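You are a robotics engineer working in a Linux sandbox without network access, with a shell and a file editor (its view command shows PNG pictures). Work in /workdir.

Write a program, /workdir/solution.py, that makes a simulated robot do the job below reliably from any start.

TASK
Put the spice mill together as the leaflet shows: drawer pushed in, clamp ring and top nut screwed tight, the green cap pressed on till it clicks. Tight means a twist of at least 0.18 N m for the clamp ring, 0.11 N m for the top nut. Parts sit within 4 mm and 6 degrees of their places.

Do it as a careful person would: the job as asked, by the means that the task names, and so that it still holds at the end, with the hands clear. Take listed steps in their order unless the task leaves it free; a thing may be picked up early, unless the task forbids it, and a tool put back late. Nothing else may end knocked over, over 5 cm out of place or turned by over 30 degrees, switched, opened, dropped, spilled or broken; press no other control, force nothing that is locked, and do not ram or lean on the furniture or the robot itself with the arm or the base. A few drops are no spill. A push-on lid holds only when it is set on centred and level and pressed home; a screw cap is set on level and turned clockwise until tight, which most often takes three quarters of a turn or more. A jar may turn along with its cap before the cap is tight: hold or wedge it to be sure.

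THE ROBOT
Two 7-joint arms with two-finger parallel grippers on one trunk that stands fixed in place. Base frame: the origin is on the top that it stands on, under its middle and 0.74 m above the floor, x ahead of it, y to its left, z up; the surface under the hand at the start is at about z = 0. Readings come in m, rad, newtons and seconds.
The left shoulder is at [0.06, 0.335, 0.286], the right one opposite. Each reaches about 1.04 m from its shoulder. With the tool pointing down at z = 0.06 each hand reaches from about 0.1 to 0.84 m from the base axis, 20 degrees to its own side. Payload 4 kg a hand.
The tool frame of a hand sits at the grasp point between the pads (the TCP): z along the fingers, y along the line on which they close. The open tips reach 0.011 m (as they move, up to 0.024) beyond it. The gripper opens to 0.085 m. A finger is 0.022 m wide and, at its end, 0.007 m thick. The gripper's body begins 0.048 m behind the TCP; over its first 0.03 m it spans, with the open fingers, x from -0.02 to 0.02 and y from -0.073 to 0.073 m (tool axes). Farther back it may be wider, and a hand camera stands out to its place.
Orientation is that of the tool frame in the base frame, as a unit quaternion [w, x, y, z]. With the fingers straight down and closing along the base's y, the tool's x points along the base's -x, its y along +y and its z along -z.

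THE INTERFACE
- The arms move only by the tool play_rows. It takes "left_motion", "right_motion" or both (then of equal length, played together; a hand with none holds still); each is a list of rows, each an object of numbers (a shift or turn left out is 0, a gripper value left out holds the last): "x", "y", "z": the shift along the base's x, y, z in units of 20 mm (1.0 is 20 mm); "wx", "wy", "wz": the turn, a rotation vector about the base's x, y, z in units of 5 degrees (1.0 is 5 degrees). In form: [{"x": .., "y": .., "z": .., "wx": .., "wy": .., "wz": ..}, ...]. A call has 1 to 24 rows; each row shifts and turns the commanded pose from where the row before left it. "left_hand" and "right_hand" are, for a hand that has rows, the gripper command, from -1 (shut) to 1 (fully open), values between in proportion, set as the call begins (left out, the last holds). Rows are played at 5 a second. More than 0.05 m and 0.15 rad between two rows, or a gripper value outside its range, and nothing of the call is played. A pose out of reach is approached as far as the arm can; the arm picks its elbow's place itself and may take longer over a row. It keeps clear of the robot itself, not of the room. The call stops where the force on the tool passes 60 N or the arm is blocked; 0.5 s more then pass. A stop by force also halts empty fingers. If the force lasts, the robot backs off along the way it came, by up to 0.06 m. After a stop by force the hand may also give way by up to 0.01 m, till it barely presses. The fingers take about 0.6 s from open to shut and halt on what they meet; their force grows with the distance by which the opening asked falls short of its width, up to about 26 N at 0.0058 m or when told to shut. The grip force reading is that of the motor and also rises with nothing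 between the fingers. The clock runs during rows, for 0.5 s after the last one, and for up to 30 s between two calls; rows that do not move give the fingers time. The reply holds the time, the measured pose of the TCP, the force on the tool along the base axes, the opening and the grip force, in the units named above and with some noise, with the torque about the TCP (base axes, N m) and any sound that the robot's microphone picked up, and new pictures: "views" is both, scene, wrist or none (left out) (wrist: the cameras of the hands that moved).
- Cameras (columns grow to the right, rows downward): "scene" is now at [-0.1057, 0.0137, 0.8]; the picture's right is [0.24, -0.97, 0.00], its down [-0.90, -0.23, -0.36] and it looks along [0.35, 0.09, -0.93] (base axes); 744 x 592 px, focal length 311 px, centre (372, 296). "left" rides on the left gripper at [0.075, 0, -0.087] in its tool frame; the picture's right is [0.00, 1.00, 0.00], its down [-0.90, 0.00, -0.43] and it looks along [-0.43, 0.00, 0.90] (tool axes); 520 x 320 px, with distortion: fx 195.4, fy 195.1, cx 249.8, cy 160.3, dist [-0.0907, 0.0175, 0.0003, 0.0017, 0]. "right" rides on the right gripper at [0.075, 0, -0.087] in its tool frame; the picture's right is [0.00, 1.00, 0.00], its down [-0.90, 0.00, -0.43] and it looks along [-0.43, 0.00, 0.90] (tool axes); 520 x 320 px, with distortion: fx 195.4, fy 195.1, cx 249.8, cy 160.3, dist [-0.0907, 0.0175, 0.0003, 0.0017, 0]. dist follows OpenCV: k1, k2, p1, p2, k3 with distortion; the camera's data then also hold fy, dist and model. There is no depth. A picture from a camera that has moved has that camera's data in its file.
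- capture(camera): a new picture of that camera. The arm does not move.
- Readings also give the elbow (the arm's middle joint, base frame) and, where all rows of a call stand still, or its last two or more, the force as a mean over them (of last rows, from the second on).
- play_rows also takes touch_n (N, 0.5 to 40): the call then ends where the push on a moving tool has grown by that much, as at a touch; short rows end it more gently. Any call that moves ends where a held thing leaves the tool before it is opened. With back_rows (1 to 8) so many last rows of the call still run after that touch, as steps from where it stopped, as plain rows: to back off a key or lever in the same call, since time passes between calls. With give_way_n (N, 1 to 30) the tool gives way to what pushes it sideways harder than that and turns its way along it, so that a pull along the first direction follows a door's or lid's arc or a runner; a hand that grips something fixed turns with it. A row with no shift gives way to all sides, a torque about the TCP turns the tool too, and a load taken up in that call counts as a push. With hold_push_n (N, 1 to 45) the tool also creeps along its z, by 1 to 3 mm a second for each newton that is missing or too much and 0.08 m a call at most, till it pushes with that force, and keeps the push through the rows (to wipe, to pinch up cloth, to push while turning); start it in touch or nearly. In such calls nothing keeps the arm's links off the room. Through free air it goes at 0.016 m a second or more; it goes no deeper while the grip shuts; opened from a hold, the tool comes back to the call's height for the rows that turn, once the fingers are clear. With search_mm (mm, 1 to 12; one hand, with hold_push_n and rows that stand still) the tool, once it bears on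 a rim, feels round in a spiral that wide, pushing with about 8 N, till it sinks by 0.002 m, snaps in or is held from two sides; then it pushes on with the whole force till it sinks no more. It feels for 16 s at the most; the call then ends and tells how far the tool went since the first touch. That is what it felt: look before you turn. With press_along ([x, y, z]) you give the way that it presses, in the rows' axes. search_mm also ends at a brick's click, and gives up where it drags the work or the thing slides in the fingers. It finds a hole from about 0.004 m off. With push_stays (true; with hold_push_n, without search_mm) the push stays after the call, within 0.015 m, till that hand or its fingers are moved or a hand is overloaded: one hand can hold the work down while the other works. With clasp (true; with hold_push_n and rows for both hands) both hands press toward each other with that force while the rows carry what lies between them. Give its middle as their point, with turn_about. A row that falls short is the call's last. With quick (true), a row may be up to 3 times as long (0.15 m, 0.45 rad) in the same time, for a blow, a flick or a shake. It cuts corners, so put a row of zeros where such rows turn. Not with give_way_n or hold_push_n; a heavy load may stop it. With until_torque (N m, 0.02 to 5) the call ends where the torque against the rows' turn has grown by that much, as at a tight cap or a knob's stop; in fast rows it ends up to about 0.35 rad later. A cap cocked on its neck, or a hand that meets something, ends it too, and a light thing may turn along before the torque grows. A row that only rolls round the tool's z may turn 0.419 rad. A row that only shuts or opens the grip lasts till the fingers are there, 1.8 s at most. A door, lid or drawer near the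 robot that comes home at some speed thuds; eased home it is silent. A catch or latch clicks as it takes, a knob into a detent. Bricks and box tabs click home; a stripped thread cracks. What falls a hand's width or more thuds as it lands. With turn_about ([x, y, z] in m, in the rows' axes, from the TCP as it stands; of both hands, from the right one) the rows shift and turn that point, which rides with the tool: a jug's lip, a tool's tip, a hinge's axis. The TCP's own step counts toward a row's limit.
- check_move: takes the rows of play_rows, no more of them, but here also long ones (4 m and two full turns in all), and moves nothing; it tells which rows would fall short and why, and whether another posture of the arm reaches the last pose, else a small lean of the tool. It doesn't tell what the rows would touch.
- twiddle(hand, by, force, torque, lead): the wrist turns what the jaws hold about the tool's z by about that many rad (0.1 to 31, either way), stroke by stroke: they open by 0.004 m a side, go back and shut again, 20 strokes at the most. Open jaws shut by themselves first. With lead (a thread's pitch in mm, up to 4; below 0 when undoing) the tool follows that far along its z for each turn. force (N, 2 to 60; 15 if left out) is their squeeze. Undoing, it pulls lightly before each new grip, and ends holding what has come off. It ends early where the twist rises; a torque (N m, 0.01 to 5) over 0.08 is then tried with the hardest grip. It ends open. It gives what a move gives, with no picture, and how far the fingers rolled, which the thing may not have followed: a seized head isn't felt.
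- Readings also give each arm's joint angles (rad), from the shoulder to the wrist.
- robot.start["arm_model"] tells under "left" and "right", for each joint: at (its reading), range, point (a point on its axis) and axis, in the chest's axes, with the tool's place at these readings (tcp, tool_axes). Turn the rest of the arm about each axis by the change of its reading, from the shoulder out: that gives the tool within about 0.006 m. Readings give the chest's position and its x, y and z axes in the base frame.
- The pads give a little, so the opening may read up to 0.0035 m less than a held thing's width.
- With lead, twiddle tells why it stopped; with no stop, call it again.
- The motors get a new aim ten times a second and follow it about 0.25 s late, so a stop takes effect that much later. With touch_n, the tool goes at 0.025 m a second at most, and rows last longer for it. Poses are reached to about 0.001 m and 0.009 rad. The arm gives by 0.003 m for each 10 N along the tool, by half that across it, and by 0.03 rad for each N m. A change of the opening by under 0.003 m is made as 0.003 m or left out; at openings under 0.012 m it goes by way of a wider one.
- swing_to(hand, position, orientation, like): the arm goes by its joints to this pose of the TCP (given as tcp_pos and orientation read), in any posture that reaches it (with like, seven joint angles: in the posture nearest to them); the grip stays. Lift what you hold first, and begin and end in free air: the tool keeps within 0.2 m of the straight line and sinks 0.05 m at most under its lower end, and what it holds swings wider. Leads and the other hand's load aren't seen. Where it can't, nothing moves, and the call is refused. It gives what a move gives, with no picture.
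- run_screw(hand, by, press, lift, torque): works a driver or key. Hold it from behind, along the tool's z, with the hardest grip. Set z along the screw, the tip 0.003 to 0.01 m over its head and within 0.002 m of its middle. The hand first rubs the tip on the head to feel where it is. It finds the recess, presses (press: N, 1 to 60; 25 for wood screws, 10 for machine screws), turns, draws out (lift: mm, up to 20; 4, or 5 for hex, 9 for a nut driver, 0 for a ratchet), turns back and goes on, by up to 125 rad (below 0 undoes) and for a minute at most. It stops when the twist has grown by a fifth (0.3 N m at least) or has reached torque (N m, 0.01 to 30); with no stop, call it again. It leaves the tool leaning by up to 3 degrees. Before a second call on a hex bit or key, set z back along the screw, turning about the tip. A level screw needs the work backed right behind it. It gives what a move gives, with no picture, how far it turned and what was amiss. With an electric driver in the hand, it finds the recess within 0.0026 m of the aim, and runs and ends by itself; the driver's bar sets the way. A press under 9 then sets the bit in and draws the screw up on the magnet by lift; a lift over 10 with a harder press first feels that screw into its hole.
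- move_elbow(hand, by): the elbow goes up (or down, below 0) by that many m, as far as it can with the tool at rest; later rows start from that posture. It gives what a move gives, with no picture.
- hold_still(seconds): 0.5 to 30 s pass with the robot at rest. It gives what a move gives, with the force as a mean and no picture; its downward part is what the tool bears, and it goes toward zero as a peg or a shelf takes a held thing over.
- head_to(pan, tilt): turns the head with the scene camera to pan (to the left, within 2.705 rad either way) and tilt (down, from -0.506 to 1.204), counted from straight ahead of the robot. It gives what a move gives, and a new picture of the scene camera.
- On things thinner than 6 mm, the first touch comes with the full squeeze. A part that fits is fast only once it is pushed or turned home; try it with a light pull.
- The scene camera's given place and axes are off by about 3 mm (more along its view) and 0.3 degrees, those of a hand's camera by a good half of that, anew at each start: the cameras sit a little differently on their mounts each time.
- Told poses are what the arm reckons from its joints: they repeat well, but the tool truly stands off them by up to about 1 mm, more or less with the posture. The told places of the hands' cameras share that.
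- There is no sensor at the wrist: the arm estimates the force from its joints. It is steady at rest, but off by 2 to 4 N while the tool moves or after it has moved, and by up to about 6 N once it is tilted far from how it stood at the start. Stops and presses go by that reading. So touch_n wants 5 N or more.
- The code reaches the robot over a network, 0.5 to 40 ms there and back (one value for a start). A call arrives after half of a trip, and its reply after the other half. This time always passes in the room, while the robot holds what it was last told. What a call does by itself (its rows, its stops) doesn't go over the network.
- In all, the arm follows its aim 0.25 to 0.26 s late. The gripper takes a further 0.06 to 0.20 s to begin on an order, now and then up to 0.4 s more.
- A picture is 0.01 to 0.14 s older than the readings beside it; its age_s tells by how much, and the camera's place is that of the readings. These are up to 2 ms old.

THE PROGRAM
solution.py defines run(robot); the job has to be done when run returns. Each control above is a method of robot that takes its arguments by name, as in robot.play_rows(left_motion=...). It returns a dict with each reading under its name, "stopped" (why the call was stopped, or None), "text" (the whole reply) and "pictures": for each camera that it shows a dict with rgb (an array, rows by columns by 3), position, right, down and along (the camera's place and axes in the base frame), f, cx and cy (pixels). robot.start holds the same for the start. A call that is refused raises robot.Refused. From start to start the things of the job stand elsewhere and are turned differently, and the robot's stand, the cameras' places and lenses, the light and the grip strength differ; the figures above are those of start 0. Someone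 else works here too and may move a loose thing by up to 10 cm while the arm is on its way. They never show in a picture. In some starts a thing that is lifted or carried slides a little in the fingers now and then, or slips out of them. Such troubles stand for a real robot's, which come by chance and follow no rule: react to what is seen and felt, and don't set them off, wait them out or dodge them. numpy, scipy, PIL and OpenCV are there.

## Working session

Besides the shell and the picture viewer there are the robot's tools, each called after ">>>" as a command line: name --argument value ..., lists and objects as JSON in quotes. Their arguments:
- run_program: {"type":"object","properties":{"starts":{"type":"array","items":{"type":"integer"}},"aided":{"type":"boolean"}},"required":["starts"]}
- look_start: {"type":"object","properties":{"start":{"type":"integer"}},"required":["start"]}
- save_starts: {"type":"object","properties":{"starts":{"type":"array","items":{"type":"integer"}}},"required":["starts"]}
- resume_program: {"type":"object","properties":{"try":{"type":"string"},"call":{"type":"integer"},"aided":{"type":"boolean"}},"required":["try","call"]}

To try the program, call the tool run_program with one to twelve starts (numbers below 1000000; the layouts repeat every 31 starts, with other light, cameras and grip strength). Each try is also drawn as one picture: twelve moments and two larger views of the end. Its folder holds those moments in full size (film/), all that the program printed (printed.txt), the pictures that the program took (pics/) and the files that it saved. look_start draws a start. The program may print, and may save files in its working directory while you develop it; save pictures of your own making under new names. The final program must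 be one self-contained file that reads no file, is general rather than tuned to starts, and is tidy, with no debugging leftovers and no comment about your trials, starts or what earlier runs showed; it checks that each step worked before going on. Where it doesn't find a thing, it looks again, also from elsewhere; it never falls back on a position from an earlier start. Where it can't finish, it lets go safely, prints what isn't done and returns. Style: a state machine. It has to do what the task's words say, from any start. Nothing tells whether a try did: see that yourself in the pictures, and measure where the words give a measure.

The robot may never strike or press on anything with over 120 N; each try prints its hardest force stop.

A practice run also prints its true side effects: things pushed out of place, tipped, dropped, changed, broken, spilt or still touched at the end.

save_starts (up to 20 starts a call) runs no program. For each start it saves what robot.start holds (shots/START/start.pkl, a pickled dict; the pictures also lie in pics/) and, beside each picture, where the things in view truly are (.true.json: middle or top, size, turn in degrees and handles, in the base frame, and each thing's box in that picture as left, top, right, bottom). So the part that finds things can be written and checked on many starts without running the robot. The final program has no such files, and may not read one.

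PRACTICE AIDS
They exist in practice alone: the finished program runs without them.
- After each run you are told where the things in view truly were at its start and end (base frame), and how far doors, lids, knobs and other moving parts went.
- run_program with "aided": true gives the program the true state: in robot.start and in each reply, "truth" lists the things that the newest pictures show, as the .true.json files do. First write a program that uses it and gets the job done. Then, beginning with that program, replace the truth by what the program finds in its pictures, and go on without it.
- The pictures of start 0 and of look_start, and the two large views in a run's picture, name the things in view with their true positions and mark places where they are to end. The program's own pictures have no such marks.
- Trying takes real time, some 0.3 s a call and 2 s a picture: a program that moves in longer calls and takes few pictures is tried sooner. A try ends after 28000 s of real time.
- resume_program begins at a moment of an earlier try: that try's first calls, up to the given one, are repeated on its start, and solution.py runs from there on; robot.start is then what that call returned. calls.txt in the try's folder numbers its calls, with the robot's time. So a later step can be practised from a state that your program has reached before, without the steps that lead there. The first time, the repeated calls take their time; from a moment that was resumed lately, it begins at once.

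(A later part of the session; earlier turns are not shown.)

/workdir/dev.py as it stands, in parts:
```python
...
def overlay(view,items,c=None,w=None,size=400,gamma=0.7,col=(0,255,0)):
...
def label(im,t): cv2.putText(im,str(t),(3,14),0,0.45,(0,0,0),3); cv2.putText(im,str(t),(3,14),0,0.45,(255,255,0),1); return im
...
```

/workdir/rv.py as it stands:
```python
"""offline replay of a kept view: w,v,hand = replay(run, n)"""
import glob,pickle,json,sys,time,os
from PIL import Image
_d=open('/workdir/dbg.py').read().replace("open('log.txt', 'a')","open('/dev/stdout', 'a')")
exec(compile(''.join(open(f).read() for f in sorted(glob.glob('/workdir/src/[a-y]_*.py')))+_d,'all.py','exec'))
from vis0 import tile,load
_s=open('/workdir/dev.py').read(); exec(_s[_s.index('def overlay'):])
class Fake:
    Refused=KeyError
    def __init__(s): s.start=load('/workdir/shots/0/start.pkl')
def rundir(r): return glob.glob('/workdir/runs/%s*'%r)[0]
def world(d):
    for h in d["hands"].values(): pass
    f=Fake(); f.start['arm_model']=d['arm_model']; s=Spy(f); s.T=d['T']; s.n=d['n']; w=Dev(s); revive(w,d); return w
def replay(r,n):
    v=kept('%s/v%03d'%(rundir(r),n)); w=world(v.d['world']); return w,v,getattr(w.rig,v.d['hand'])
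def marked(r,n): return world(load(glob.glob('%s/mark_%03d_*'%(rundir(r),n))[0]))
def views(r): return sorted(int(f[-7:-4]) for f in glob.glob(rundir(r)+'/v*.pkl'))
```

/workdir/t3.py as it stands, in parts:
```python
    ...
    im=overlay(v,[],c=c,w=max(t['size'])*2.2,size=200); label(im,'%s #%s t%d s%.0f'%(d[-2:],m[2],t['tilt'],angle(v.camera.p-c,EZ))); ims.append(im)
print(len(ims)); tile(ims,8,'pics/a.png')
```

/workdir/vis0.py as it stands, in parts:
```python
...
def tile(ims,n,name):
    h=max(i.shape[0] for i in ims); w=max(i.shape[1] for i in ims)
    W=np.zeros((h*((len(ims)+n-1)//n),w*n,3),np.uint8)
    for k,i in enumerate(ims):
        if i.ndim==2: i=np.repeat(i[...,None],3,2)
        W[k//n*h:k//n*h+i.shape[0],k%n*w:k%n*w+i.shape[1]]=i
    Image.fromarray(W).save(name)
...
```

```bash
cd /workdir; grep -v "mill True\|seated lid True" runs/038_start18/log.txt | cut -c1-200
```

```text
STATE SURVEY call 0 t 0.0 real 0
     box at [174 213  49] tilt 7
     drawer at [234 503  32] tilt 0
     burr ring at [271 387  23] tilt 0
     clamp ring at [315 312  20] tilt 0
     spindle at [391 317  78] tilt 0
     hopper at [429  -7  35] tilt 0
     lid at [ 384 -174   24] tilt 0
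     thrust washer at [391 173  16] tilt 0
     crank at [253 -36  35] tilt 0
     lock collar at [318 374  16] tilt 0
     top nut at [ 238 -296    8] tilt 180
     knob at [164 -57  13] tilt 90
     cap at [ 252 -210   18] tilt 0
STATE BOX call 25 t 43.5 real 148
  #33 t99 inspect box at [175 216  46] tilt 6 q 0.35(t8,b-176,L211) 0.23(t6,b-178,L128)
  #42 t126 front at [175 216  46] tilt 6
  #48 t147 close_on box right pitch 0 open 59 now 44.0 True
  #53 t157 set_down box [269. 152.  53.] tilt 0
  #62 t181 calib left [-2.9  0.4  1.1] at [269 152  53] tilt 0
  #72 t210 calib right [-1.3  1.4 -1.9] at [269 152  53] tilt 0
STATE DRAWER call 72 t 210.7 real 457
  #79 t236 inspect drawer at [233 506  32] tilt 0 q 0.31(t0,b-30,L110) 0.28(t0,b99,L239)
  #83 t257 close_on drawer left pitch 0 open 20 now 6.8 True
  #84 t258 hold drawer True seen [-0.7] change [-0.4 -0.  -0. ] [ 0.1  0.  -0.1] ['0.64/318'] at [233 506  32] tilt 0
  #88 t267 slide drawer kept [-0.2  0.1  0. ] [-0.6 -0.1 -0.1] ['0.65/317'] at [155  85 112] tilt 0
  #90 t269 slide drawer kept [-0.2  0.1  0. ] [-0.8 -0.  -0.1] ['0.68/317'] at [155  85  45] tilt 0
STATE PUSH_DRAWER call 95 t 277.7 real 621
  #98 t282 seated drawer True ['0.63/249'] at [225 127  42] tilt 0
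  #107 t294 seated drawer True ['0.53/141'] at [253 143  42] tilt 0
STATE BURR_RING call 107 t 294.4 real 661
  #111 t302 inspect burr ring at [270 391  23] tilt 0 q 0.25(t0,b-13,L100) 0.23(t0,b-94,L152)
  #114 t311 close_on burr ring left pitch -15 open 50 now 34.8 True
  #119 t320 set_down burr ring [439. 112.  23.] tilt 0
  #124 t327 inspect burr ring at [439 113  23] tilt 0 q 0.30(t0,b35,L123) 0.28(t0,b79,L240)
  #129 t340 close_on burr ring left pitch 0 open 50 now 36.0 True
  #130 t341 hold burr ring True seen [-0.4] change [-0.3 -0.  -0. ] [-0. -0. -0.] ['0.59/137'] at [439 114  23] tilt 0
  #133 t346 slide burr ring kept [ 0.  -0.  -0.2] [ 0. -0. -0.] ['0.63/195'] at [244 179 135] tilt 0
  #136 t351 feel_in True [ 0.2 -0.5  0.2] F [ 0.3 -0.9  3.1]
  #141 t355 seated burr ring True ['0.64/123'] at [269 153  89] tilt 0
STATE CLAMP_RING call 141 t 355.9 real 781
  #145 t362 inspect clamp ring at [315 315  20] tilt 0 q 0.51(t0,b67,L27) 0.45(t0,b158,L99)
  #148 t370 close_on clamp ring left pitch 0 open 68 now 52.8 True
  #149 t371 hold clamp ring True seen [-0.1] change [-0.   0.1  0. ] [-0.  0. -0.] ['0.46/266'] at [314 316  20] tilt 0
  #152 t376 slide clamp ring kept [-0.   0.   0.3] [ 0.  0. -0.] ['0.40/267'] at [244 177 139] tilt 0
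  #155 t381 feel_in True [-0.2 -0.6  0.2] F [ 0.9 -0.1  2.1]
STATE TIGHTEN_CLAMP_RING call 155 t 381.0 real 855
  #158 t391 brace right [88.6 41.2 67.6] [-0.4  0.6 -0.7] F [ 0.4 -0.1  0.2]
  #159 said: fingers rolled: 9.006 | strokes: 4
  #161 said: fingers rolled: 9.006 | strokes: 5
  #163 said: fingers rolled: 1.047 | strokes: 3 | stopped: the twist at the wrist rose to the torque asked for
  #165 said: fingers rolled: 0.017 | strokes: 2 | stopped: the twist at the wrist rose to the torque asked for
  #174 t520 seated clamp ring True ['0.66/148'] at [268 153  96] tilt 0
STATE SPINDLE call 174 t 520.0 real 1425
  #178 t527 inspect spindle at [389 319  78] tilt 0 q 0.32(t0,b11,L33) 0.32(t0,b5,L81)
  #182 t539 close_on spindle left pitch 0 open 25 now 10.8 True
  #183 t539 hold spindle True seen [-0.6] change [-0.4 -0.1  0. ] [ 0. -0. -0.] ['0.58/176'] at [390 319  78] tilt 0
  #186 t546 slide spindle kept [-0.  -0.   0.1] [ 0. -0. -0.] ['0.62/177'] at [244 177 198] tilt 0
  #190 t555 peck True at 11.0 x 1 [ 0.3 -0.1]
  #191 t557 feel_in True [ 0.   0.1 -0.1] F [0.1 0.1 2.8]
  #196 t562 seated spindle True ['0.54/133'] at [269 153 131] tilt 0
STATE HOPPER call 196 t 562.1 real 1538
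  #200 t568 inspect hopper at [433  -8  35] tilt 0 q 0.34(t0,b76,L158) 0.39(t0,b2,L422)
  #204 t576 close_on hopper left pitch 0 open 17 now 4.0 True
  #205 t576 hold hopper True seen [-0.9] change [-0.3  0.2  0. ] [0.6 0.  0. ] ['0.48/352'] at [433  -8  35] tilt 0
  #208 t582 slide hopper change [-0.5  0.8  2. ] [-1.4  0.8  0. ] ['0.76/348'] at [243 177 254] tilt 2
  #214 t602 feel_in True [ 0.5  0.4 -0.8] F [ 0.6 -2.   0.6]
  #219 t606 seated hopper True ['0.57/364'] at [268 152 121] tilt 0
STATE LID call 219 t 606.5 real 1657
  #223 t612 inspect lid at [ 387 -175   24] tilt 0 q 0.33(t0,b-178,L158) 0.40(t0,b-95,L325)
  #227 t626 close_on lid right pitch 0 open 42 now 27.2 True
  #228 t627 hold lid True seen [-0.9] change [-0.5  0.2  0. ] [-0.  0. -0.] ['0.66/213'] at [ 387 -175   24] tilt 0
  #231 t631 slide lid kept [-0.   0.1  0.1] [-0. -0. -0.] ['0.71/214'] at [250 123 240] tilt 0
  #235 t644 feel_in True [0.2 0.3 0.2] F [ 1.5 -1.3  1.1]
STATE THRUST_WASHER call 240 t 648.7 real 1789
  #242 t652 inspect thrust washer at [390 175  16] tilt 0 q 0.57(t0,b23,L46)
  #247 t667 close_on thrust washer left pitch 0 open 38 now 23.2 True
  #248 t668 hold thrust washer True seen [0.] change [ 0. -0.  0.] [ 0. -0. -0.] ['0.60/65'] at [390 175  16] tilt 0
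  #251 t673 slide thrust washer kept [-0.  -0.  -0.4] [ 0.  0. -0.] ['0.66/91'] at [243 178 232] tilt 0
  #255 t682 feel_in True [ 0.8 -0.6 -0.5] F [ 0.  -0.5  2.7]
  #260 t687 seated thrust washer True ['0.52/60'] at [267 154 166] tilt 0
STATE CRANK call 260 t 687.4 real 1897
  #264 t694 inspect crank at [255 -37  35] tilt 0 q 0.46(t0,b53,L13) 0.53(t0,b130,L66)
  #267 t700 close_on crank left pitch 0 open 36 now 22.4 True
  #268 t700 hold crank True seen [-0.9] change [-0.5  0.   0. ] [-0.   0.   0.1] ['0.65/276'] at [256 -36  35] tilt 0
  #271 t705 slide crank change [ 1.2 -0.   0.5] [-0.5 -2.3  0.3] ['0.68/252'] at [266 154 249] tilt 2
  #274 t712 feel_in True [0.4 0.1 1.8] F [-0.6 -1.   3.1]
  #279 t718 seated crank True ['0.70/234'] at [291 130 193] tilt 0
STATE LOCK_COLLAR call 279 t 718.1 real 1988
  #283 t724 inspect lock collar at [318 377  16] tilt 0 q 0.23(t0,b43,L31) 0.38(t0,b4,L70)
  #287 t736 close_on lock collar left pitch 0 open 34 now 19.2 True
  #288 t737 hold lock collar True seen [-0.1] change [-0. -0. -0.] [ 0. -0. -0.] ['0.64/43'] at [317 377  16] tilt 0
  #291 t743 seated crank True ['0.70/233'] at [291 130 193] tilt 0
  #291 t743 slide lock collar kept [-0.  -0.  -0.1] [-0.  0. -0.] ['0.67/43'] at [243 177 234] tilt 0
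  #294 t750 feel_in True [0.5 0.  0.5] F [ 0.  -1.7  2.6]
  #299 t755 seated lock collar False ['0.20/45'] at [269 152 187] tilt 0
  #301 t758 seated lock collar True ['0.57/43'] at [270 152 187] tilt 0
STATE TOP_NUT call 301 t 758.0 real 2086
  #305 t764 inspect top nut at [ 240 -298    8] tilt 180 q 0.19(t180,b-162,L21) 0.23(t180,b170,L83)
  #308 t774 close_on top nut left pitch -120 open 42 now 28.0 True
  #314 t786 set_down top nut [ 358. -188.   26.] tilt 89
  #318 t791 inspect top nut at [ 359 -190   26] tilt 91 q 0.23(t89,b-141,L3) 0.23(t91,b-140,L77)
  #321 t803 close_on top nut left pitch 75 open 42 now 27.6 True
  #327 t815 set_down top nut [ 358. -188.   24.] tilt 15
  #331 t820 inspect top nut at [ 360 -185   20] tilt 0 q 0.55(t0,b-150,L125) 0.55(t0,b-60,L212)
  #336 t836 close_on top nut right pitch 0 open 42 now 27.6 True
  #337 t837 hold top nut True seen [-1.3] change [-0.6  0.2 -0. ] [ 0. -0. -0.] ['0.53/81'] at [ 359 -185   20] tilt 1
  #340 t841 seated crank True ['0.68/212'] at [291 129 193] tilt 0
  #340 t841 slide top nut kept [ 0.   0.1 -0.7] [0. 0. 0.] ['0.65/114'] at [250 122 241] tilt 0
  #343 t847 feel_in True [-0.1 -0.6 -0.7] F [1.8 0.4 0.1]
STATE TIGHTEN_TOP_NUT call 343 t 847.6 real 2265
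  #346 t859 brace left [-54.7  52.1 171.1] [-0.3 -0.9 -0.3] F [-3.2 -2.4  4.4]
  #347 said: fingers rolled: 9.006 | strokes: 4
  #349 said: fingers rolled: 9.006 | strokes: 4
  #351 said: fingers rolled: 9.006 | strokes: 4
  #353 said: fingers rolled: 9.006 | strokes: 4
  #355 said: fingers rolled: 4.398 | strokes: 4 | stopped: the twist at the wrist rose to the torque asked for
  #357 said: fingers rolled: 0.052 | strokes: 2 | stopped: the twist at the wrist rose to the torque asked for
  #366 t1087 seated top nut True ['0.35/63'] at [268 153 199] tilt 0
  #368 t1089 seated crank True ['0.73/140'] at [266 186 193] tilt 0
STATE KNOB call 368 t 1089.4 real 3639
  #376 t1104 inspect knob at [165 -60  13] tilt 89 q 0.15(t90,b3,L11) 0.21(t89,b4,L18) 0.23(t91,b4,L83)
  #382 t1125 close_on knob left pitch 75 open 40 now 26.0 True
  #388 t1136 set_down knob [239. -68.  28.] tilt 15
  #393 t1142 inspect knob at [241 -65  25] tilt 0 q 0.42(t0,b-3,L39) 0.44(t0,b-163,L137)
  #396 t1148 close_on knob left pitch 0 open 40 now 26.0 True
  #397 t1149 hold knob True seen [-1.1] change [-0.5 -0.  -0. ] [-0.  0.  0.] ['0.54/83'] at [242 -65  25] tilt 0
  #400 t1155 seated crank True ['0.66/217'] at [265 188 193] tilt 0
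  #400 t1155 slide knob kept [-0.   0.1  0.8] [ 0. -0. -0.] ['0.63/81'] at [265 252 260] tilt 0
  #404 t1162 peck True at 32.5 x 1 [0.5 0.4]
  #405 t1167 feel_in True [-0.   0.1  0. ] F [-0.6  0.   0.4]
  #410 t1172 seated knob True ['0.64/66'] at [264 219 194] tilt 0
STATE CAP call 410 t 1172.4 real 3853
  #414 t1178 inspect cap at [ 254 -211   19] tilt 0 q 0.70(t0,b-59,L25) 0.68(t0,b-68,L84)
  #418 t1187 close_on cap left pitch 0 open 30 now 15.6 True
  #419 t1188 hold cap True seen [-1.3] change [-0.8 -0.   0. ] [ 0. -0.  0.] ['0.60/57'] at [ 255 -210   19] tilt 0
  #422 t1195 seated crank True ['0.58/222'] at [265 188 193] tilt 0
  #422 t1195 slide cap kept [-0.  -0.  -0.7] [0. 0. 0.] ['0.72/57'] at [265 253 255] tilt 0
  #425 t1201 feel_in True [-0.3 -1.  -1.3] F [-0.5  0.1  3.1]
  #426 said: heard: snap | stopped in row 9 (left hand): the force on the tool changed by as much as was asked; the commanded pose now lies on the row's line, as far along as the tool got
  #432 t1209 seated cap True ['0.73/44'] at [265 219 215] tilt 0
STATE TURN_CRANK call 432 t 1209.4 real 3964
  #434 t1211 seated crank True ['0.60/109'] at [266 188 193] tilt 0
  #444 t1235 seated crank True ['0.50/131'] at [280 123 193] tilt 0
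STATE CHECK call 444 t 1235.6 real 4059
  #446 t1239 seated drawer True ['0.53/141'] at [251 145  42] tilt 0
END DONE [] t 1244.9 real 4075
```

View /workdir/runs/038_start19/film.png

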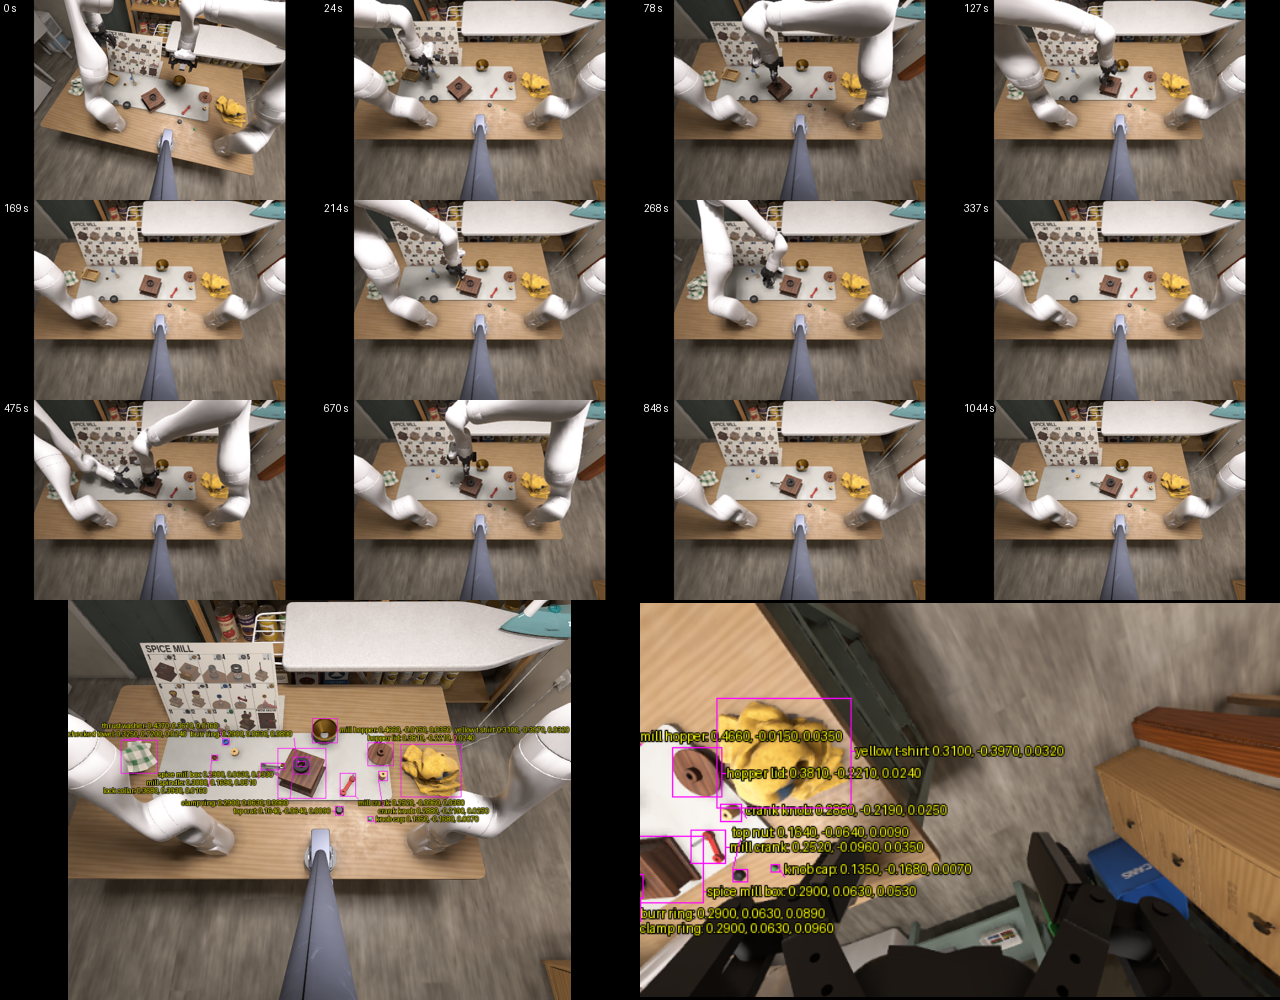

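```bash
cd /workdir; cat src/b_parts.py; awk '$1>=170 && $1<=176' runs/038_start19/joints.txt | cut -c1-200; cat > t.py <<'E'
from rv import *
print([n for n in views('038_start19') if n>173])
ims=[]
for n in (204,259,261,263,265,306,308,190,192):
    try: w,v,h=replay('038_start19',n)
    except Exception as e: print(n,e); continue
    ims.append(label(overlay(v,[],c=np.array([.308,.169,.05]),w=0.2,size=400),n))
tile(ims,3,'pics/a.png')
E
python3 t.py
```

```text
# ----------------------------------------------------------------------------
# The mill's parts, each with its origin under its axis
# ----------------------------------------------------------------------------


def ring(bore, radius, height):
    return Shape(Lathe([(bore, 0), (radius, 0), (radius, height), (bore, height)]))


BOX = Shape(Block((-64, 64), (-64, 64), (0, 8)), Block((-60, 60), (-60, 60), (52, 66)),
            Block((-54, -43.5), (-54, 54), (8, 52)), Block((43.5, 54), (-54, 54), (8, 52)),
            Block((-54, 54), (44, 54), (8, 52)),
            Lathe([(18.8, 66), (21.7, 66), (21.7, 82), (18.8, 82)]))
DRAWER = Shape(Block((-49, 49), (-40, -33.6), (0, 40)), Block((-36.5, 36.5), (-33.6, 55.7), (0, 4)),
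               Block((-41.2, -36.5), (-33.6, 60.5), (0, 36)), Block((36.5, 41.2), (-33.6, 60.5), (0, 36)),
               Block((-41.2, 41.2), (55.7, 60.5), (0, 36)),
               Lathe([(0, 0), (3.5, 0), (3.5, 10.5), (8.4, 10.5), (8.4, 19.5), (0, 19.5)], (0, -40, 21), -EY))
BURR = ring(14.2, 17.6, 22)
CLAMP = Shape(Lathe([(23, 0), (27, 0), (27, 16), (15, 16), (15, 12), (23, 12)]))
SPINDLE = Shape(Lathe([(0, 0), (2.8, 0), (2.8, 10), (11.5, 10), (11.5, 14), (7, 32), (5.5, 32), (5.5, 104),
                       (3.9, 104), (3.9, 117), (3, 117), (3, 131), (0, 131)]))
HOPPER = Shape(Lathe([(28, 0), (30.6, 0), (30.6, 6.5), (47, 37.5), (47, 46), (44.2, 46), (44.2, 37),
                      (15.3, 7.7), (15.3, 6), (28, 6)]))
LID = Shape(Lathe([(5.9, 0), (43, 0), (43, 6), (48, 6), (48, 10), (14, 10), (14, 24), (5.9, 24)]))
WASHER = ring(6.4, 11.8, 8)
CRANK = Shape(Lathe([(4.1, 0), (11.1, 0), (11.1, 11), (4.1, 11)]), Block((8, 55), (-7.1, 7.1), (0, 5.2)),
              Lathe([(0, 0), (11, 0), (11, 10), (3.4, 10), (3.4, 45.5), (0, 45.5)], (62, 0, 0)))
COLLAR = ring(3.9, 9.9, 8)
NUT = Shape(Lathe([(3.6, 0), (12.9, 0), (14, 13), (10, 17), (0, 17), (0, 12), (3.6, 12)]))
KNOB = ring(4.2, 12.9, 26)
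CAP = Shape(Lathe([(4.4, 0), (7.8, 0), (8, 10), (5, 13), (0, 13), (0, 9), (4.4, 9)]))
PIN = np.array([62, 0, 0]) * MM
CRANK_WITH_KNOB = Shape(*CRANK.solids, Lathe([(0, 11), (12.9, 11), (12.9, 37), (0, 37)], PIN / MM))
HOLDER = ring(9, 15, 20)
BOARD = Shape(Block((-140, 140), (-420, 420), (0, 12)))
BOARD_TOP = BOARD.high[2]
LEAFLET = Shape(Block((-3, 0), (-210, 210), (0, 300)))
SPINDLE_IN_HOLDER = Shape(*SPINDLE.solids, *HOLDER.solids)


@dataclass(frozen=True)
class Colour:
    """Against the board's white: the logs of red over green and of green over blue, and how much darker."""
    red: float = 0.02
    yellow: float = 0.0
    dark: float = 0.0


WALNUT, BRASS = Colour(0.27, 0.16), Colour(0.24, 0.68)


@dataclass(frozen=True)
class Handle:
    """A stretch of a part that the pads can take, between two heights (mm).

    It is round, or with `wall` a wall whose faces look that way (degrees). It may feel thinner by `give`.
    """
    width: float
    low: float
    high: float
    at: tuple = (0, 0)
    wall: float = None
    give: float = 4

    def point(self, height):
        return np.array([*self.at, height]) * MM


@dataclass(eq=False)
class Part:
    """A part of the mill: `seat` is its place in the box's frame (mm), `tumbles` the tilts it may fall into."""
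    name: str
    shape: Shape
    colour: Colour
    handles: list
    seat: tuple = (0, 0, 0)
    tumbles: tuple = ()
    round: bool = True
    spare_handles: int = 0
    pose: Pose = None
    fitted: bool = False
    screwed: float = 0.0
    misses: int = 0

    @property
    def reversible(self):
        return self.tumbles == (90,)

    @property
    def middle(self):
        return self.pose(self.shape.middle)

    @property
    def tint(self):
        """Its colour, unless it is bare metal, which mirrors whatever is near."""
        return None if self.colour.dark else self.colour

    @property
    def fitting_handles(self):
        return self.handles[:len(self.handles) - self.spare_handles]

    def alike(self, a, b):
        """Whether two poses are much the same way for this part to lie."""
        if self.round or self.shape is BOX:
            return abs(wrap(angle(a.z, b.z), 180 if self.reversible else 360)) < 20
        return length(turn_between(a.R, b.R)) < 0.3

    def bundled(self):
        """A stand-in for the part as it lies: an upright drum round it, to be pinched across its middle any way."""
        points = (self.pose(self.shape.points) - self.middle) / MM
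        radius, low, high = np.hypot(*points.T[:2]).max(), points[:, 2].min(), points[:, 2].max()
        thinnest = (self.shape.high - self.shape.low).min() / MM
        waist = Handle(2 * radius, max(1.2, -low - 5), -low + 1, give=2 * radius - thinnest + 4)
        return Part(self.name, ring(0, radius, high - low), self.colour, [waist], pose=Pose(self.middle + low * MM * EZ))


def mill_parts():
    """The parts in the leaflet's order."""
    rim = [Handle(2.8, 38, 46, tuple(45.6 * heading(a)[:2]), a) for a in range(0, 360, 15)]
    walls = [Handle(6.4, 21, 40, (21.5, -36.8), 90), Handle(6.4, 21, 40, (-21.5, -36.8), 90),
             Handle(4.7, 14, 36, (0, 58.1), 90), Handle(4.7, 14, 36, (38.8, 5), 0), Handle(4.7, 14, 36, (-38.8, 5), 0)]
    hub_and_pin = [Handle(22.5, 1.5, 11, wall=90), Handle(7, 22, 46, (62, 0))]
    return [
        Part('box', BOX, WALNUT, [Handle(45, 68, 82)], round=False),
        Part('drawer', DRAWER, Colour(0.21, 0.38), walls, (0, -20.4, 10), (90, 180, 270), False, spare_handles=3),
        Part('burr ring', BURR, Colour(dark=0.3), [Handle(36, 8, 22)], (0, 0, 66), (90,)),
        Part('clamp ring', CLAMP, Colour(dark=0.6), [Handle(54, 2, 16)], (0, 0, 76), (90, 180)),
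        Part('spindle', SPINDLE, Colour(dark=0.2), [Handle(11, 80, 104)], (0, 0, 54), (94,)),
        Part('hopper', HOPPER, Colour(0.33, 1.0), rim, (0, 0, 86), (66, 180)),
        Part('lid', LID, WALNUT, [Handle(28, 12, 24)], (0, 0, 126), (158, 180)),
        Part('thrust washer', WASHER, Colour(-0.3, -0.44), [Handle(24, 1.2, 8)], (0, 0, 150), (90,)),
        Part('crank', CRANK, Colour(0.65, 0.04), hub_and_pin, (0, 0, 158), (95, 265), False, spare_handles=1),
        Part('lock collar', COLLAR, BRASS, [Handle(20, 1.2, 8)], (0, 0, 171), (90,)),
        Part('top nut', NUT, Colour(dark=1.0), [Handle(28, 1.5, 15)], (0, 0, 179), (90, 180)),
        Part('knob', KNOB, Colour(0.16, 0.3), [Handle(26, 8, 26)], (62, 0, 169), (90,)),
        Part('cap', CAP, Colour(-0.44, 0.42), [Handle(16, 1.5, 10)], (62, 0, 196), (90, 135, 180)),
    ]
170 524.8 1369 play l 1 [388.2 321.4 117.6] [  5  20   5 124  -3  36 -88] [2.  0.3 0. ] 0.0108 
171 525.5 1374 play l 1 [388.1 321.4 117.6] [  5  20   5 124  -3  36 -88] [ 2.3  0.5 -0.1] 0.0108 
172 526.7 1380 play l 3 [387.4 321.5 153.3] [  6  16   5 121  -2  44 -89] [-0.3 -0.1 -0.8] 0.0108 
173 529.5 1388 play l 19 [320.6 194.5 213.4] [ 16   6 -12 120   1  55 -45] [-0.5  0.3  0.2] 0.0 heard: thud | stopped in row 12 (left hand): the held thing left the tool; the commanded pose is now the
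174 533.7 1397 play l 14 [187.  672.9 329.9] [-41   8  33  95  -4  78  45] [-0.1  0.6  1.6] 0.0 
175 536.5 1404 swin l 0 [185.1 672.8 329.7] [-68   8   2  94   0  78  41] [-1.9  0.3  2. ] 0.0 
176 540.8 1414 play l 17 [285.7  58.9 285.7] [  11   13  -48  101   10   71 -101] [0.  1.2 0.9] 0.0 
[178, 181, 183, 185, 187, 189, 192, 194, 196, 198, 200, 202, 204, 209, 212, 214, 216, 218, 221, 224, 226, 228, 230, 232, 236, 238, 240, 242, 244, 247, 249, 251, 253, 255, 257, 259, 263, 266, 268, 270, 272, 275, 277, 279, 282, 285, 287, 289, 291, 293, 296, 298, 300, 302, 304, 306, 308, 312, 315, 317, 319, 321, 324, 327, 329, 331, 333, 335, 339, 341, 343, 345, 347, 350, 352, 354, 356, 358]
261 [Errno 2] No such file or directory: '/workdir/runs/038_start19/v261.pkl'
265 [Errno 2] No such file or directory: '/workdir/runs/038_start19/v265.pkl'
190 [Errno 2] No such file or directory: '/workdir/runs/038_start19/v190.pkl'
```

View /workdir/pics/a.png

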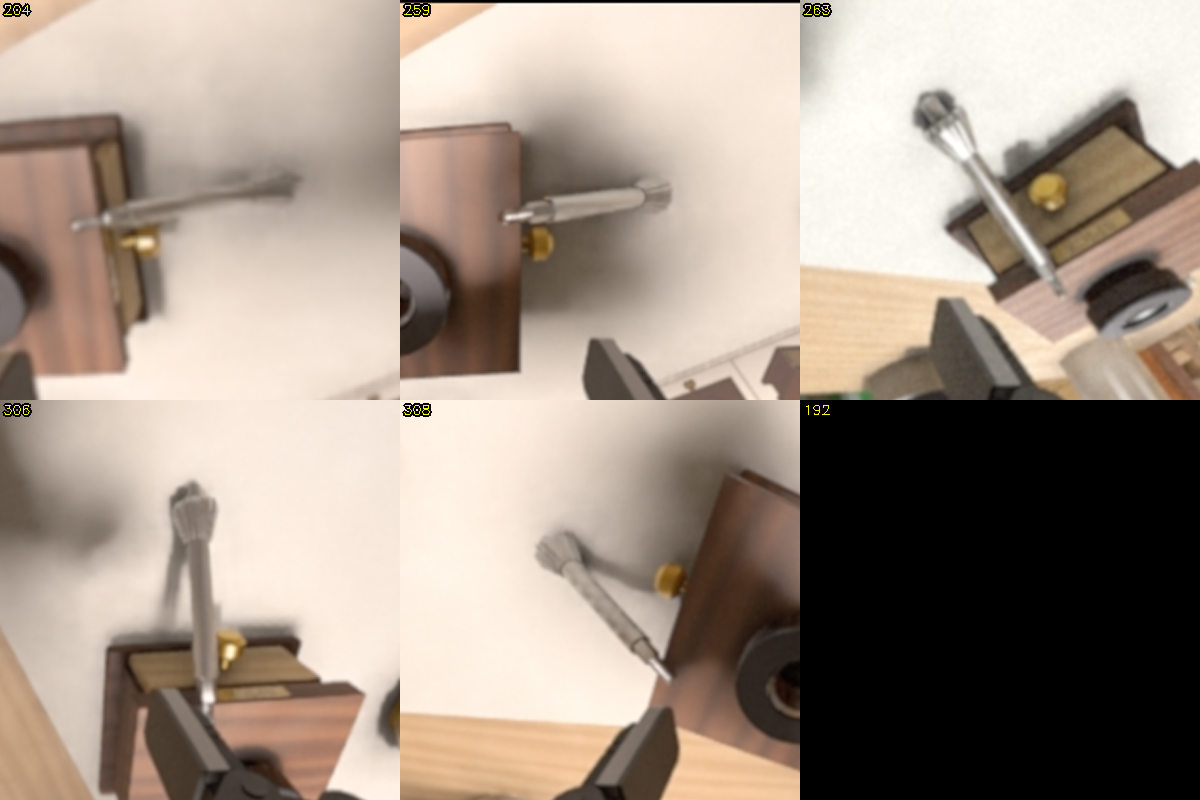

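```bash
cd /workdir; cat src/a_geom.py; for r in 025 026; do for d in runs/$r*; do echo $d; head -c 1500 $d/printed.txt; done; done; grep -n -A32 "def strokes" exlib.py
```

```text
import copy
import functools
import itertools
import operator
from dataclasses import dataclass, replace
from enum import Enum

import cv2
import numpy as np
from scipy import ndimage
from scipy.spatial.transform import Rotation

# ----------------------------------------------------------------------------
# Geometry
# ----------------------------------------------------------------------------

MM = 1e-3
EX, EY, EZ = np.eye(3)
by_cost = operator.itemgetter(0)


def unit(v):
    v = np.asarray(v, float)
    return v / (np.linalg.norm(v, axis=-1, keepdims=True) + 1e-12)


def turn(vector):
    return Rotation.from_rotvec(np.array(vector, float)).as_matrix()


def about(axis, degrees):
    return turn(unit(axis) * np.radians(degrees))


def turn_between(start, end):
    """The rotation vector that takes one orientation to another."""
    return Rotation.from_matrix(end @ start.T).as_rotvec()


def angle(a, b):
    return float(np.degrees(np.arccos(np.clip(unit(a) @ unit(b), -1, 1))))


def wrap(degrees, period=360.0):
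    return (degrees + period / 2) % period - period / 2


def heading(degrees):
    return about(EZ, degrees) @ EX


def bearing(v):
    return float(np.degrees(np.arctan2(v[1], v[0])))


def frame(z, x):
    """The orientation with this z axis whose x axis lies nearest to x."""
    z = unit(z)
    x = np.asarray(x, float) - z * (z @ x)
    if np.linalg.norm(x) < 1e-6:
        return frame(z, np.roll(z, 1) + [0.1, 0.2, 0.3])
    x = unit(x)
    return np.column_stack([x, np.cross(z, x), z])


def swung(a, b):
    """The shortest rotation that takes direction a to direction b."""
    return turn(unit(np.cross(a, b)) * np.radians(angle(a, b)))


def level(v):
    return np.asarray(v) * [1, 1, 0]


def length(v):
    return float(np.linalg.norm(v))


class Pose:
    """A place and an orientation; `a @ b` chains poses, `a(points)` maps points."""

    def __init__(self, p=(0, 0, 0), R=None):
        self.p = np.array(p, float)
        self.R = np.eye(3) if R is None else np.array(R, float)

    def __matmul__(self, other):
        return Pose(self(other.p), self.R @ other.R)

    def __call__(self, points):
        return np.asarray(points) @ self.R.T + self.p

    @property
    def inv(self):
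        return Pose(-self.p @ self.R, self.R.T)

    @property
    def z(self):
        return self.R[:, 2]

    @property
    def yaw(self):
        return bearing(self.R[:, 0])

    @property
    def tilt(self):
        return angle(self.z, EZ)

    def shifted(self, shift):
        return Pose(self.p + shift, self.R)

    def turned(self, rotation, pivot):
        return Pose(rotation @ (self.p - pivot) + pivot, rotation @ self.R)


# ----------------------------------------------------------------------------
# Solids and the edges that a camera sees of them (sizes are given in mm)
# ----------------------------------------------------------------------------


def along_line(a, b, spacing):
    n = max(1, int(round(np.linalg.norm(b - a) / spacing)))
    points = a + np.outer((np.arange(n) + 0.5) / n, b - a)
    return points, np.tile(unit(b - a), (n, 1))


class Block:
    def __init__(self, xs, ys, zs):
        self.span = np.sort(np.array([xs, ys, zs], float)) * MM
        self.middle = self.span.mean(1)
        self.half = self.span[:, 1] - self.middle
        self.corners = np.array(list(itertools.product(*self.span)))
        self.lines = [(self.corners[i], self.corners[i | bit])
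                      for bit in (1, 2, 4) for i in range(8) if not i & bit]

    def distance(self, points):
        d = np.abs(points - self.middle) - self.half
        return np.maximum(np.maximum(d[..., 0], d[..., 1]), d[..., 2])

    def creases(self, spacing):
        return [along_line(a, b, spacing) for a, b in self.lines]

    def contours(self, eye, spacing):
        return []


class Lathe:
    """A turned solid, from its anticlockwise outline of (radius, height)."""

    CELL = 0.25 * MM

    def __init__(self, outline, at=(0, 0, 0), axis=EZ):
        self.outline = np.array(outline, float) * MM
        self.pose = Pose(np.array(at) * MM, frame(axis, EX))
        self.back = self.pose.inv
        self.origin = np.array([0, self.outline[:, 1].min() - 4 * MM])
        cells = (self.outline - self.origin) / self.CELL
        size = cells.max(0).astype(int) + 17
        filled = np.zeros(size[::-1], np.uint8)
        cv2.fillPoly(filled, [np.round(cells).astype(np.int32)], 1)
        self.field = self.CELL * (ndimage.distance_transform_edt(1 - filled)
                                  - np.maximum(ndimage.distance_transform_edt(filled) - 1, 0))

    def distance(self, points):
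        local = self.back(points)
        r = np.hypot(local[..., 0], local[..., 1]) / self.CELL
        z = (local[..., 2] - self.origin[1]) / self.CELL
        j = np.clip(r + 0.5, 0, self.field.shape[1] - 1).astype(int)
        i = np.clip(z + 0.5, 0, self.field.shape[0] - 1).astype(int)
        return self.field[i, j] + self.CELL * np.maximum(np.hypot(r - j, z - i) - 1, 0)

    def creases(self, spacing):
        rings = []
        for r, z in self.outline[self.outline[:, 0] > 0]:
            a = np.linspace(0, 2 * np.pi, max(6, int(2 * np.pi * r / spacing)), endpoint=False)
            c, s = np.cos(a), np.sin(a)
            rings.append((self.pose(np.column_stack([r * c, r * s, z + 0 * a])),
                          np.column_stack([-s, c, 0 * a]) @ self.pose.R.T))
        return rings

    def contours(self, eye, spacing):
        eye = self.back(eye)
        far, towards = np.hypot(eye[0], eye[1]) + 1e-9, np.arctan2(eye[1], eye[0])
        lines = []
        for (r0, z0), (r1, z1) in zip(self.outline, np.roll(self.outline, -1, 0)):
            if z1 - z0 < 1.5 * MM:
                continue
            cosine = (r0 + (r1 - r0) / (z1 - z0) * (eye[2] - z0)) / far
            if abs(cosine) < 1:
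                for a in towards + np.arccos(cosine) * np.array([-1, 1]):
                    ends = self.pose([[r * np.cos(a), r * np.sin(a), z] for r, z in ((r0, z0), (r1, z1))])
                    lines.append(along_line(*ends, spacing))
        return lines


class Shape:
    """A rigid thing made of solids."""

    def __init__(self, *solids):
        self.solids = solids
        self.crease_cache = {}
        self.points = self.creases(4 * MM)[0]
        self.low, self.high = self.points.min(0), self.points.max(0)
        self.middle = (self.low + self.high) / 2
        self.radius = float(np.linalg.norm(self.points - self.middle, axis=1).max())

    def distance(self, points):
        return np.min([solid.distance(points) for solid in self.solids], axis=0)

    def gap(self, points, most):
        """The least distance to these points, as far as it is under `most`."""
        near = points[((points > self.low - most) & (points < self.high + most)).all(1)]
        return min(most, self.distance(near).min()) if len(near) else most

    def creases(self, spacing):
        if spacing not in self.crease_cache:
            pieces = [piece for solid in self.solids for piece in solid.creases(spacing)]
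            self.crease_cache[spacing] = [np.vstack(part) for part in zip(*pieces)]
        return self.crease_cache[spacing]

    def hides(self, points, eye):
        """Which points, in its own frame, this thing covers as seen from the eye."""
        rays = unit(eye - points)
        nearest = np.einsum('ij,ij->i', self.middle - points, rays)
        miss = np.linalg.norm(points + rays * nearest[:, None] - self.middle, axis=1)
        gone = np.maximum(nearest - self.radius, 0.6 * MM)
        hidden = np.zeros(len(points), bool)
        live = np.flatnonzero(miss < self.radius)
        steps = np.arange(8)
        stride = np.full(len(points), 0.5 * MM)
        while len(live):
            t = gone[live, None] + stride[live, None] * steps
            depth = self.distance(points[live, None] + t[..., None] * rays[live, None])
            hidden[live] = (depth < -0.2 * MM).any(1)
            gone[live] = t[:, -1] + np.maximum(depth[:, -1], stride[live])
            stride[live] = np.minimum(stride[live] * 2, 3 * MM)
            live = live[~hidden[live] & (gone[live] < nearest[live] + self.radius)]
        return hidden

    def edges(self, eye, spacing):
        """Points and tangents, in its own frame, of the edges in sight from the eye."""
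        spacing = 2.0 ** (round(2 * np.log2(spacing)) / 2)
        pieces = [self.creases(spacing)] + [c for s in self.solids for c in s.contours(eye, spacing)]
        points, tangents = (np.vstack(part) for part in zip(*pieces))
        seen = ~self.hides(points, eye)
        return points[seen], tangents[seen]


def gap_between(shape, pose, other, other_pose, most):
    relation = other_pose.inv @ pose
    middle = relation(shape.middle)
    if length(middle - np.clip(middle, other.low, other.high)) > shape.radius + most:
        return most
    return min(other.gap(relation(shape.points), most), shape.gap(relation.inv(other.points), most))
runs/025_start10
crank left seen [ 0.19  0.6  -0.  ] 0.62 open 0.037 pitch 0
taken t 427.3 p [ 286.5 -203.6   72.9] err [ 0.2 -0.6  0.2] F [ 0.1 -1.8  0.5] M [ 0.17 -0.05 -0.11] op 0.0223 | 
MARK crank_over call 176 t 429.9
crank_over box [-0.03 -0.36 -0.02] 0.04 0.64 154
  fit lid [311.32  10.98 138.44] [0. 0. 0.] 0.55 168
   T lid (array([312.,  10., 150.]), -30.0, 0, [0.138, 0.162])
crank in hand [-1.11 -0.03 -0.01] [-0.   -0.   -0.26] 0.56 161
   T crank (array([290.,  34., 250.]), 135.0, 0, [0.227, 0.273])
    err [-0.94  0.28]
   peck 0 [0. 0.] [0.31 0.06] -2.6 [-0.2 -1.6 -0.4]
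   peck 0 [0. 0.] [-0.11 -0.08] -2.1 [ 0.3 -0.8  0.7]
crank in [ 0.25 -0.79 -1.35] F [ 0.4 -1.9  4.2]
   T crank (array([283.,  18., 194.]), 166.0, 0, [0.171, 0.217])
   T spindle (array([313.,  10., 132.]), -77.0, 1, [0.066, 0.198])
   T crank (array([280.,  20., 192.]), 163.0, 3, [0.167, 0.218])
   T box (array([311.,  10.,  53.]), -90.0, 0, [0.012, 0.094])
MARK crank_done call 187 t 451.5
lock collar left seen [ 0.06 -0.81 -0.01] 0.77 open 0.034 pitch 0
taken t 461.1 p [339.9 289.4  72.7] err [-0.2  0.1  0.1] F [ 0.1 -0.5  1.1] M [ 0.04  0.02 -0.25] op 0.0199 | 
MARK lock_over call 195 t 463.8
lock collar_over box [0.04 0.04 0.02] -0.03 0.63 154
  fit lid [310.73  11.31 138.44] [-0.  0.  0.] 0.57 166
   T lid (array([312.,  10., 150.]), -30.0, 0, [0.138, 0.162])
lock collar in hand [ 0.02 -0.    0.01] [-0.  0.  0.] 0.52 45
   T lock collar (array([311.,  11., 232.]), -135.0, 0, [0.228, 0.236])
    err [-0.32 -runs/026_start10
plain t 533.7 p [310.9  11.  220.9] err [0. 0. 0.] F [-0.9 -0.6 -0.2] M [ 0.17 -0.26 -0.03] op 0.042 | fingers rolled: 6.004 | strokes: 3
   T top nut (array([311.,  11., 204.]), -13.0, 0, [0.196, 0.213])
   T crank (array([312.,  42., 193.]), 88.0, 1, [0.17, 0.217])
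stroke 14 545.3 err [ 0.8 -0.4  0. ] [0.2  0.2  0.37] j3 -1.164 0.611 j7 1.525 -1.827 F [-0.5 -0.4  0. ] -0.01 
stroke 14 555.6 err [0.7  0.   0.57] [0.3  0.1  1.04] j3 -1.011 0.827 j7 1.628 -1.728 F [-0.6 -0.2  0.2] 0.06 
   T top nut (array([312.,  10., 203.]), -133.0, 0, [0.194, 0.211])
   T box (array([311.,  10.,  53.]), -90.0, 0, [0.012, 0.094])
stroke 18 565.8 err [ 0.8  -0.4   1.34] [0.5  0.1  1.81] j3 -1.504 1.222 j7 1.288 -1.499 F [-1.3 -0.7 -0.7] 0.18 
stroke 18 575.5 err [ 0.9  -0.4   2.11] [-0.2  -0.4   2.48] j3 -1.148 1.133 j7 1.548 -1.555 F [-0.3  0.3 -0.2] 0.08 
   T top nut (array([312.,  10., 202.]), 108.0, 0, [0.193, 0.21])
   T box (array([311.,  10.,  53.]), -90.0, 0, [0.012, 0.094])
stroke 23 585.1 err [ 1.1  -0.7   2.58] [0.6  0.4  3.85] j3 -1.592 1.621 j7 1.23 -1.213 F [-2.1  0.5  0.2] 0.06 
stroke 23 594.1 err [ 0.9  -1.    2.35] [-0.2   1.    3.02] j3 -1.593 1.621 j7 1.22 -1.208 F [-0.4 -0.2  3.2] 0.01 
   T top nut (array([312.,  10., 200.]), -13.0, 0, [0.192, 0.209])
   T box (array([311.,  10.,  53.]), -90.0, 0, [0.012, 0.094])
tw t 622.3 p [310.9  11.3 217.3] err [0. 0. 0.] F [-2.3 -0.1 -1. ] M [ 0.13 -0.36 -0.05] op 0.042 | fingers rolled: 6.004 | strokes: 3
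   T top nut (array([311111:def strokes(w, h, g, pitch, torque, n, step=23.0, span=130):
112-    name = g.part.name; p = np.array([*w.world.box.pose.p[:2], h.pose.p[2]])
113-    for k in range(n):
114-        w.rig.grip(h, g.width + 0.008); p[2] = h.pose.p[2]
115-        w.slide(h, Pose(p, h.aim.R)); w.rig.play({h: roll_way(h, p, h.roll(h.aim), -span)}); w.rig.grip(h, 0); m0 = h.moment; f0 = h.force
116-        s = w.rig.play({h: roll_way(h, p, -span, span, pitch * 2 * span / 360, step)}, until_torque=torque)
117-        print('stroke', k, 't', w.rig.reply['time'], 'roll', round(h.roll(h.pose)), 'z', round(h.pose.p[2] * 1e3, 1), 'M', m0[2], h.moment[2], 'F', f0, h.force, w.rig.robot.said()[:150]); w.look(h); tt(w, name, 'box')
118-        if s: return s
119-
120-def screw(w, h, name, pitch, torque, n=5, by=9.0):
121-    for k in range(n):
122-        r = w.rig.twiddle(h, by=by, force=20, torque=torque, lead=pitch); tell(w, h, 'tw'); keep(w.look(h), name.split()[0] + '_tw%d' % k, w); tt(w, name, 'box')
123-        if r['stopped']: print({k: v for k, v in r.items() if not k.startswith(('left', 'right', 'chest', 'head', 'text', 'pictures', 'truth'))}); break
124-
125-def in_hand(w, g, v, tag):
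126-    b = g.part; v.screens = []
127-    f = find_shape(b.shape, v, [g.hold], grid(1, 8, 0, 0), freedom((2, .3, .2), (.1, .1, .1 if b.round else 2)), v.tool)
128-    print(tag, 'in hand', (f.pose.p - g.hold.p) * 1e3, np.degrees(turn_between(g.hold.R, f.pose.R)), round(f.support, 2), f.samples); tt(w, b.name)
129-    g.hold = Pose(g.hold.p + (f.pose.p - g.hold.p) * [1, 0, 0], f.pose.R if not b.round else g.hold.R)
130-def relocate(w, v, name, prior, shifts=None):
131-    p = w.world.parts[name]; v.screens = w.world.standing(without=[p]) + [(h.load.part.shape, h.pose @ h.load.hold) for h in w.rig.hands if h.load]
132-    f = fit_shape(p.shape, p.pose, [v], prior, (2, 1.5, 1.2, 0.8))
133-    print('  fit', name, f.pose.p * 1e3, np.degrees(turn_between(p.pose.R, f.pose.R)), round(f.support, 2), f.samples); tt(w, name); p.pose = f.pose
134-def see_crank(w, v):
135-    W = w.world; c = W.parts['crank']; v.screens = W.standing(without=[c]) + [(h.load.part.shape, h.pose @ h.load.hold) for h in w.rig.hands if h.load]
136-    f = find_shape(CRANK, v, [Pose(W.seat(c).p, about(EZ, a)) for a in range(0, 360, 2)], grid(1.5, 3, 3, 0), freedom((2, 2, 0.3), (0.7, 0.7, 3)))
137-    print('  crank', f.pose.p * 1e3, round(f.pose.yaw, 1), round(f.pose.tilt, 1), round(f.support, 2), f.samples, 'pin', f.pose(PIN + 0.0455 * EZ) * 1e3); tt(w, 'crank'); c.pose = f.pose
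138-def put2(w, name, entry, slack=0.003, twist=0, hover=0.03):
139-    W = w.world; b = W.parts[name]; g = take(w, name); h = g.hand
140-    def seat():
141-        if name in ('knob', 'cap'): return Pose(W.parts['crank'].pose(PIN + 0.0455 * EZ) * [1, 1, 0] + EZ * W.seat(b).p[2])
142-        return Pose([*W.parts['lid'].pose.p[:2], W.seat(b).p[2]], W.box.pose.R)
143-    T = g.tool(spun(w, g, seat())); w.travel(h, T.shifted((entry + hover) * EZ - 0.035 * T.R[:, 0])); mark(w, name.split()[0] + '_over')
```

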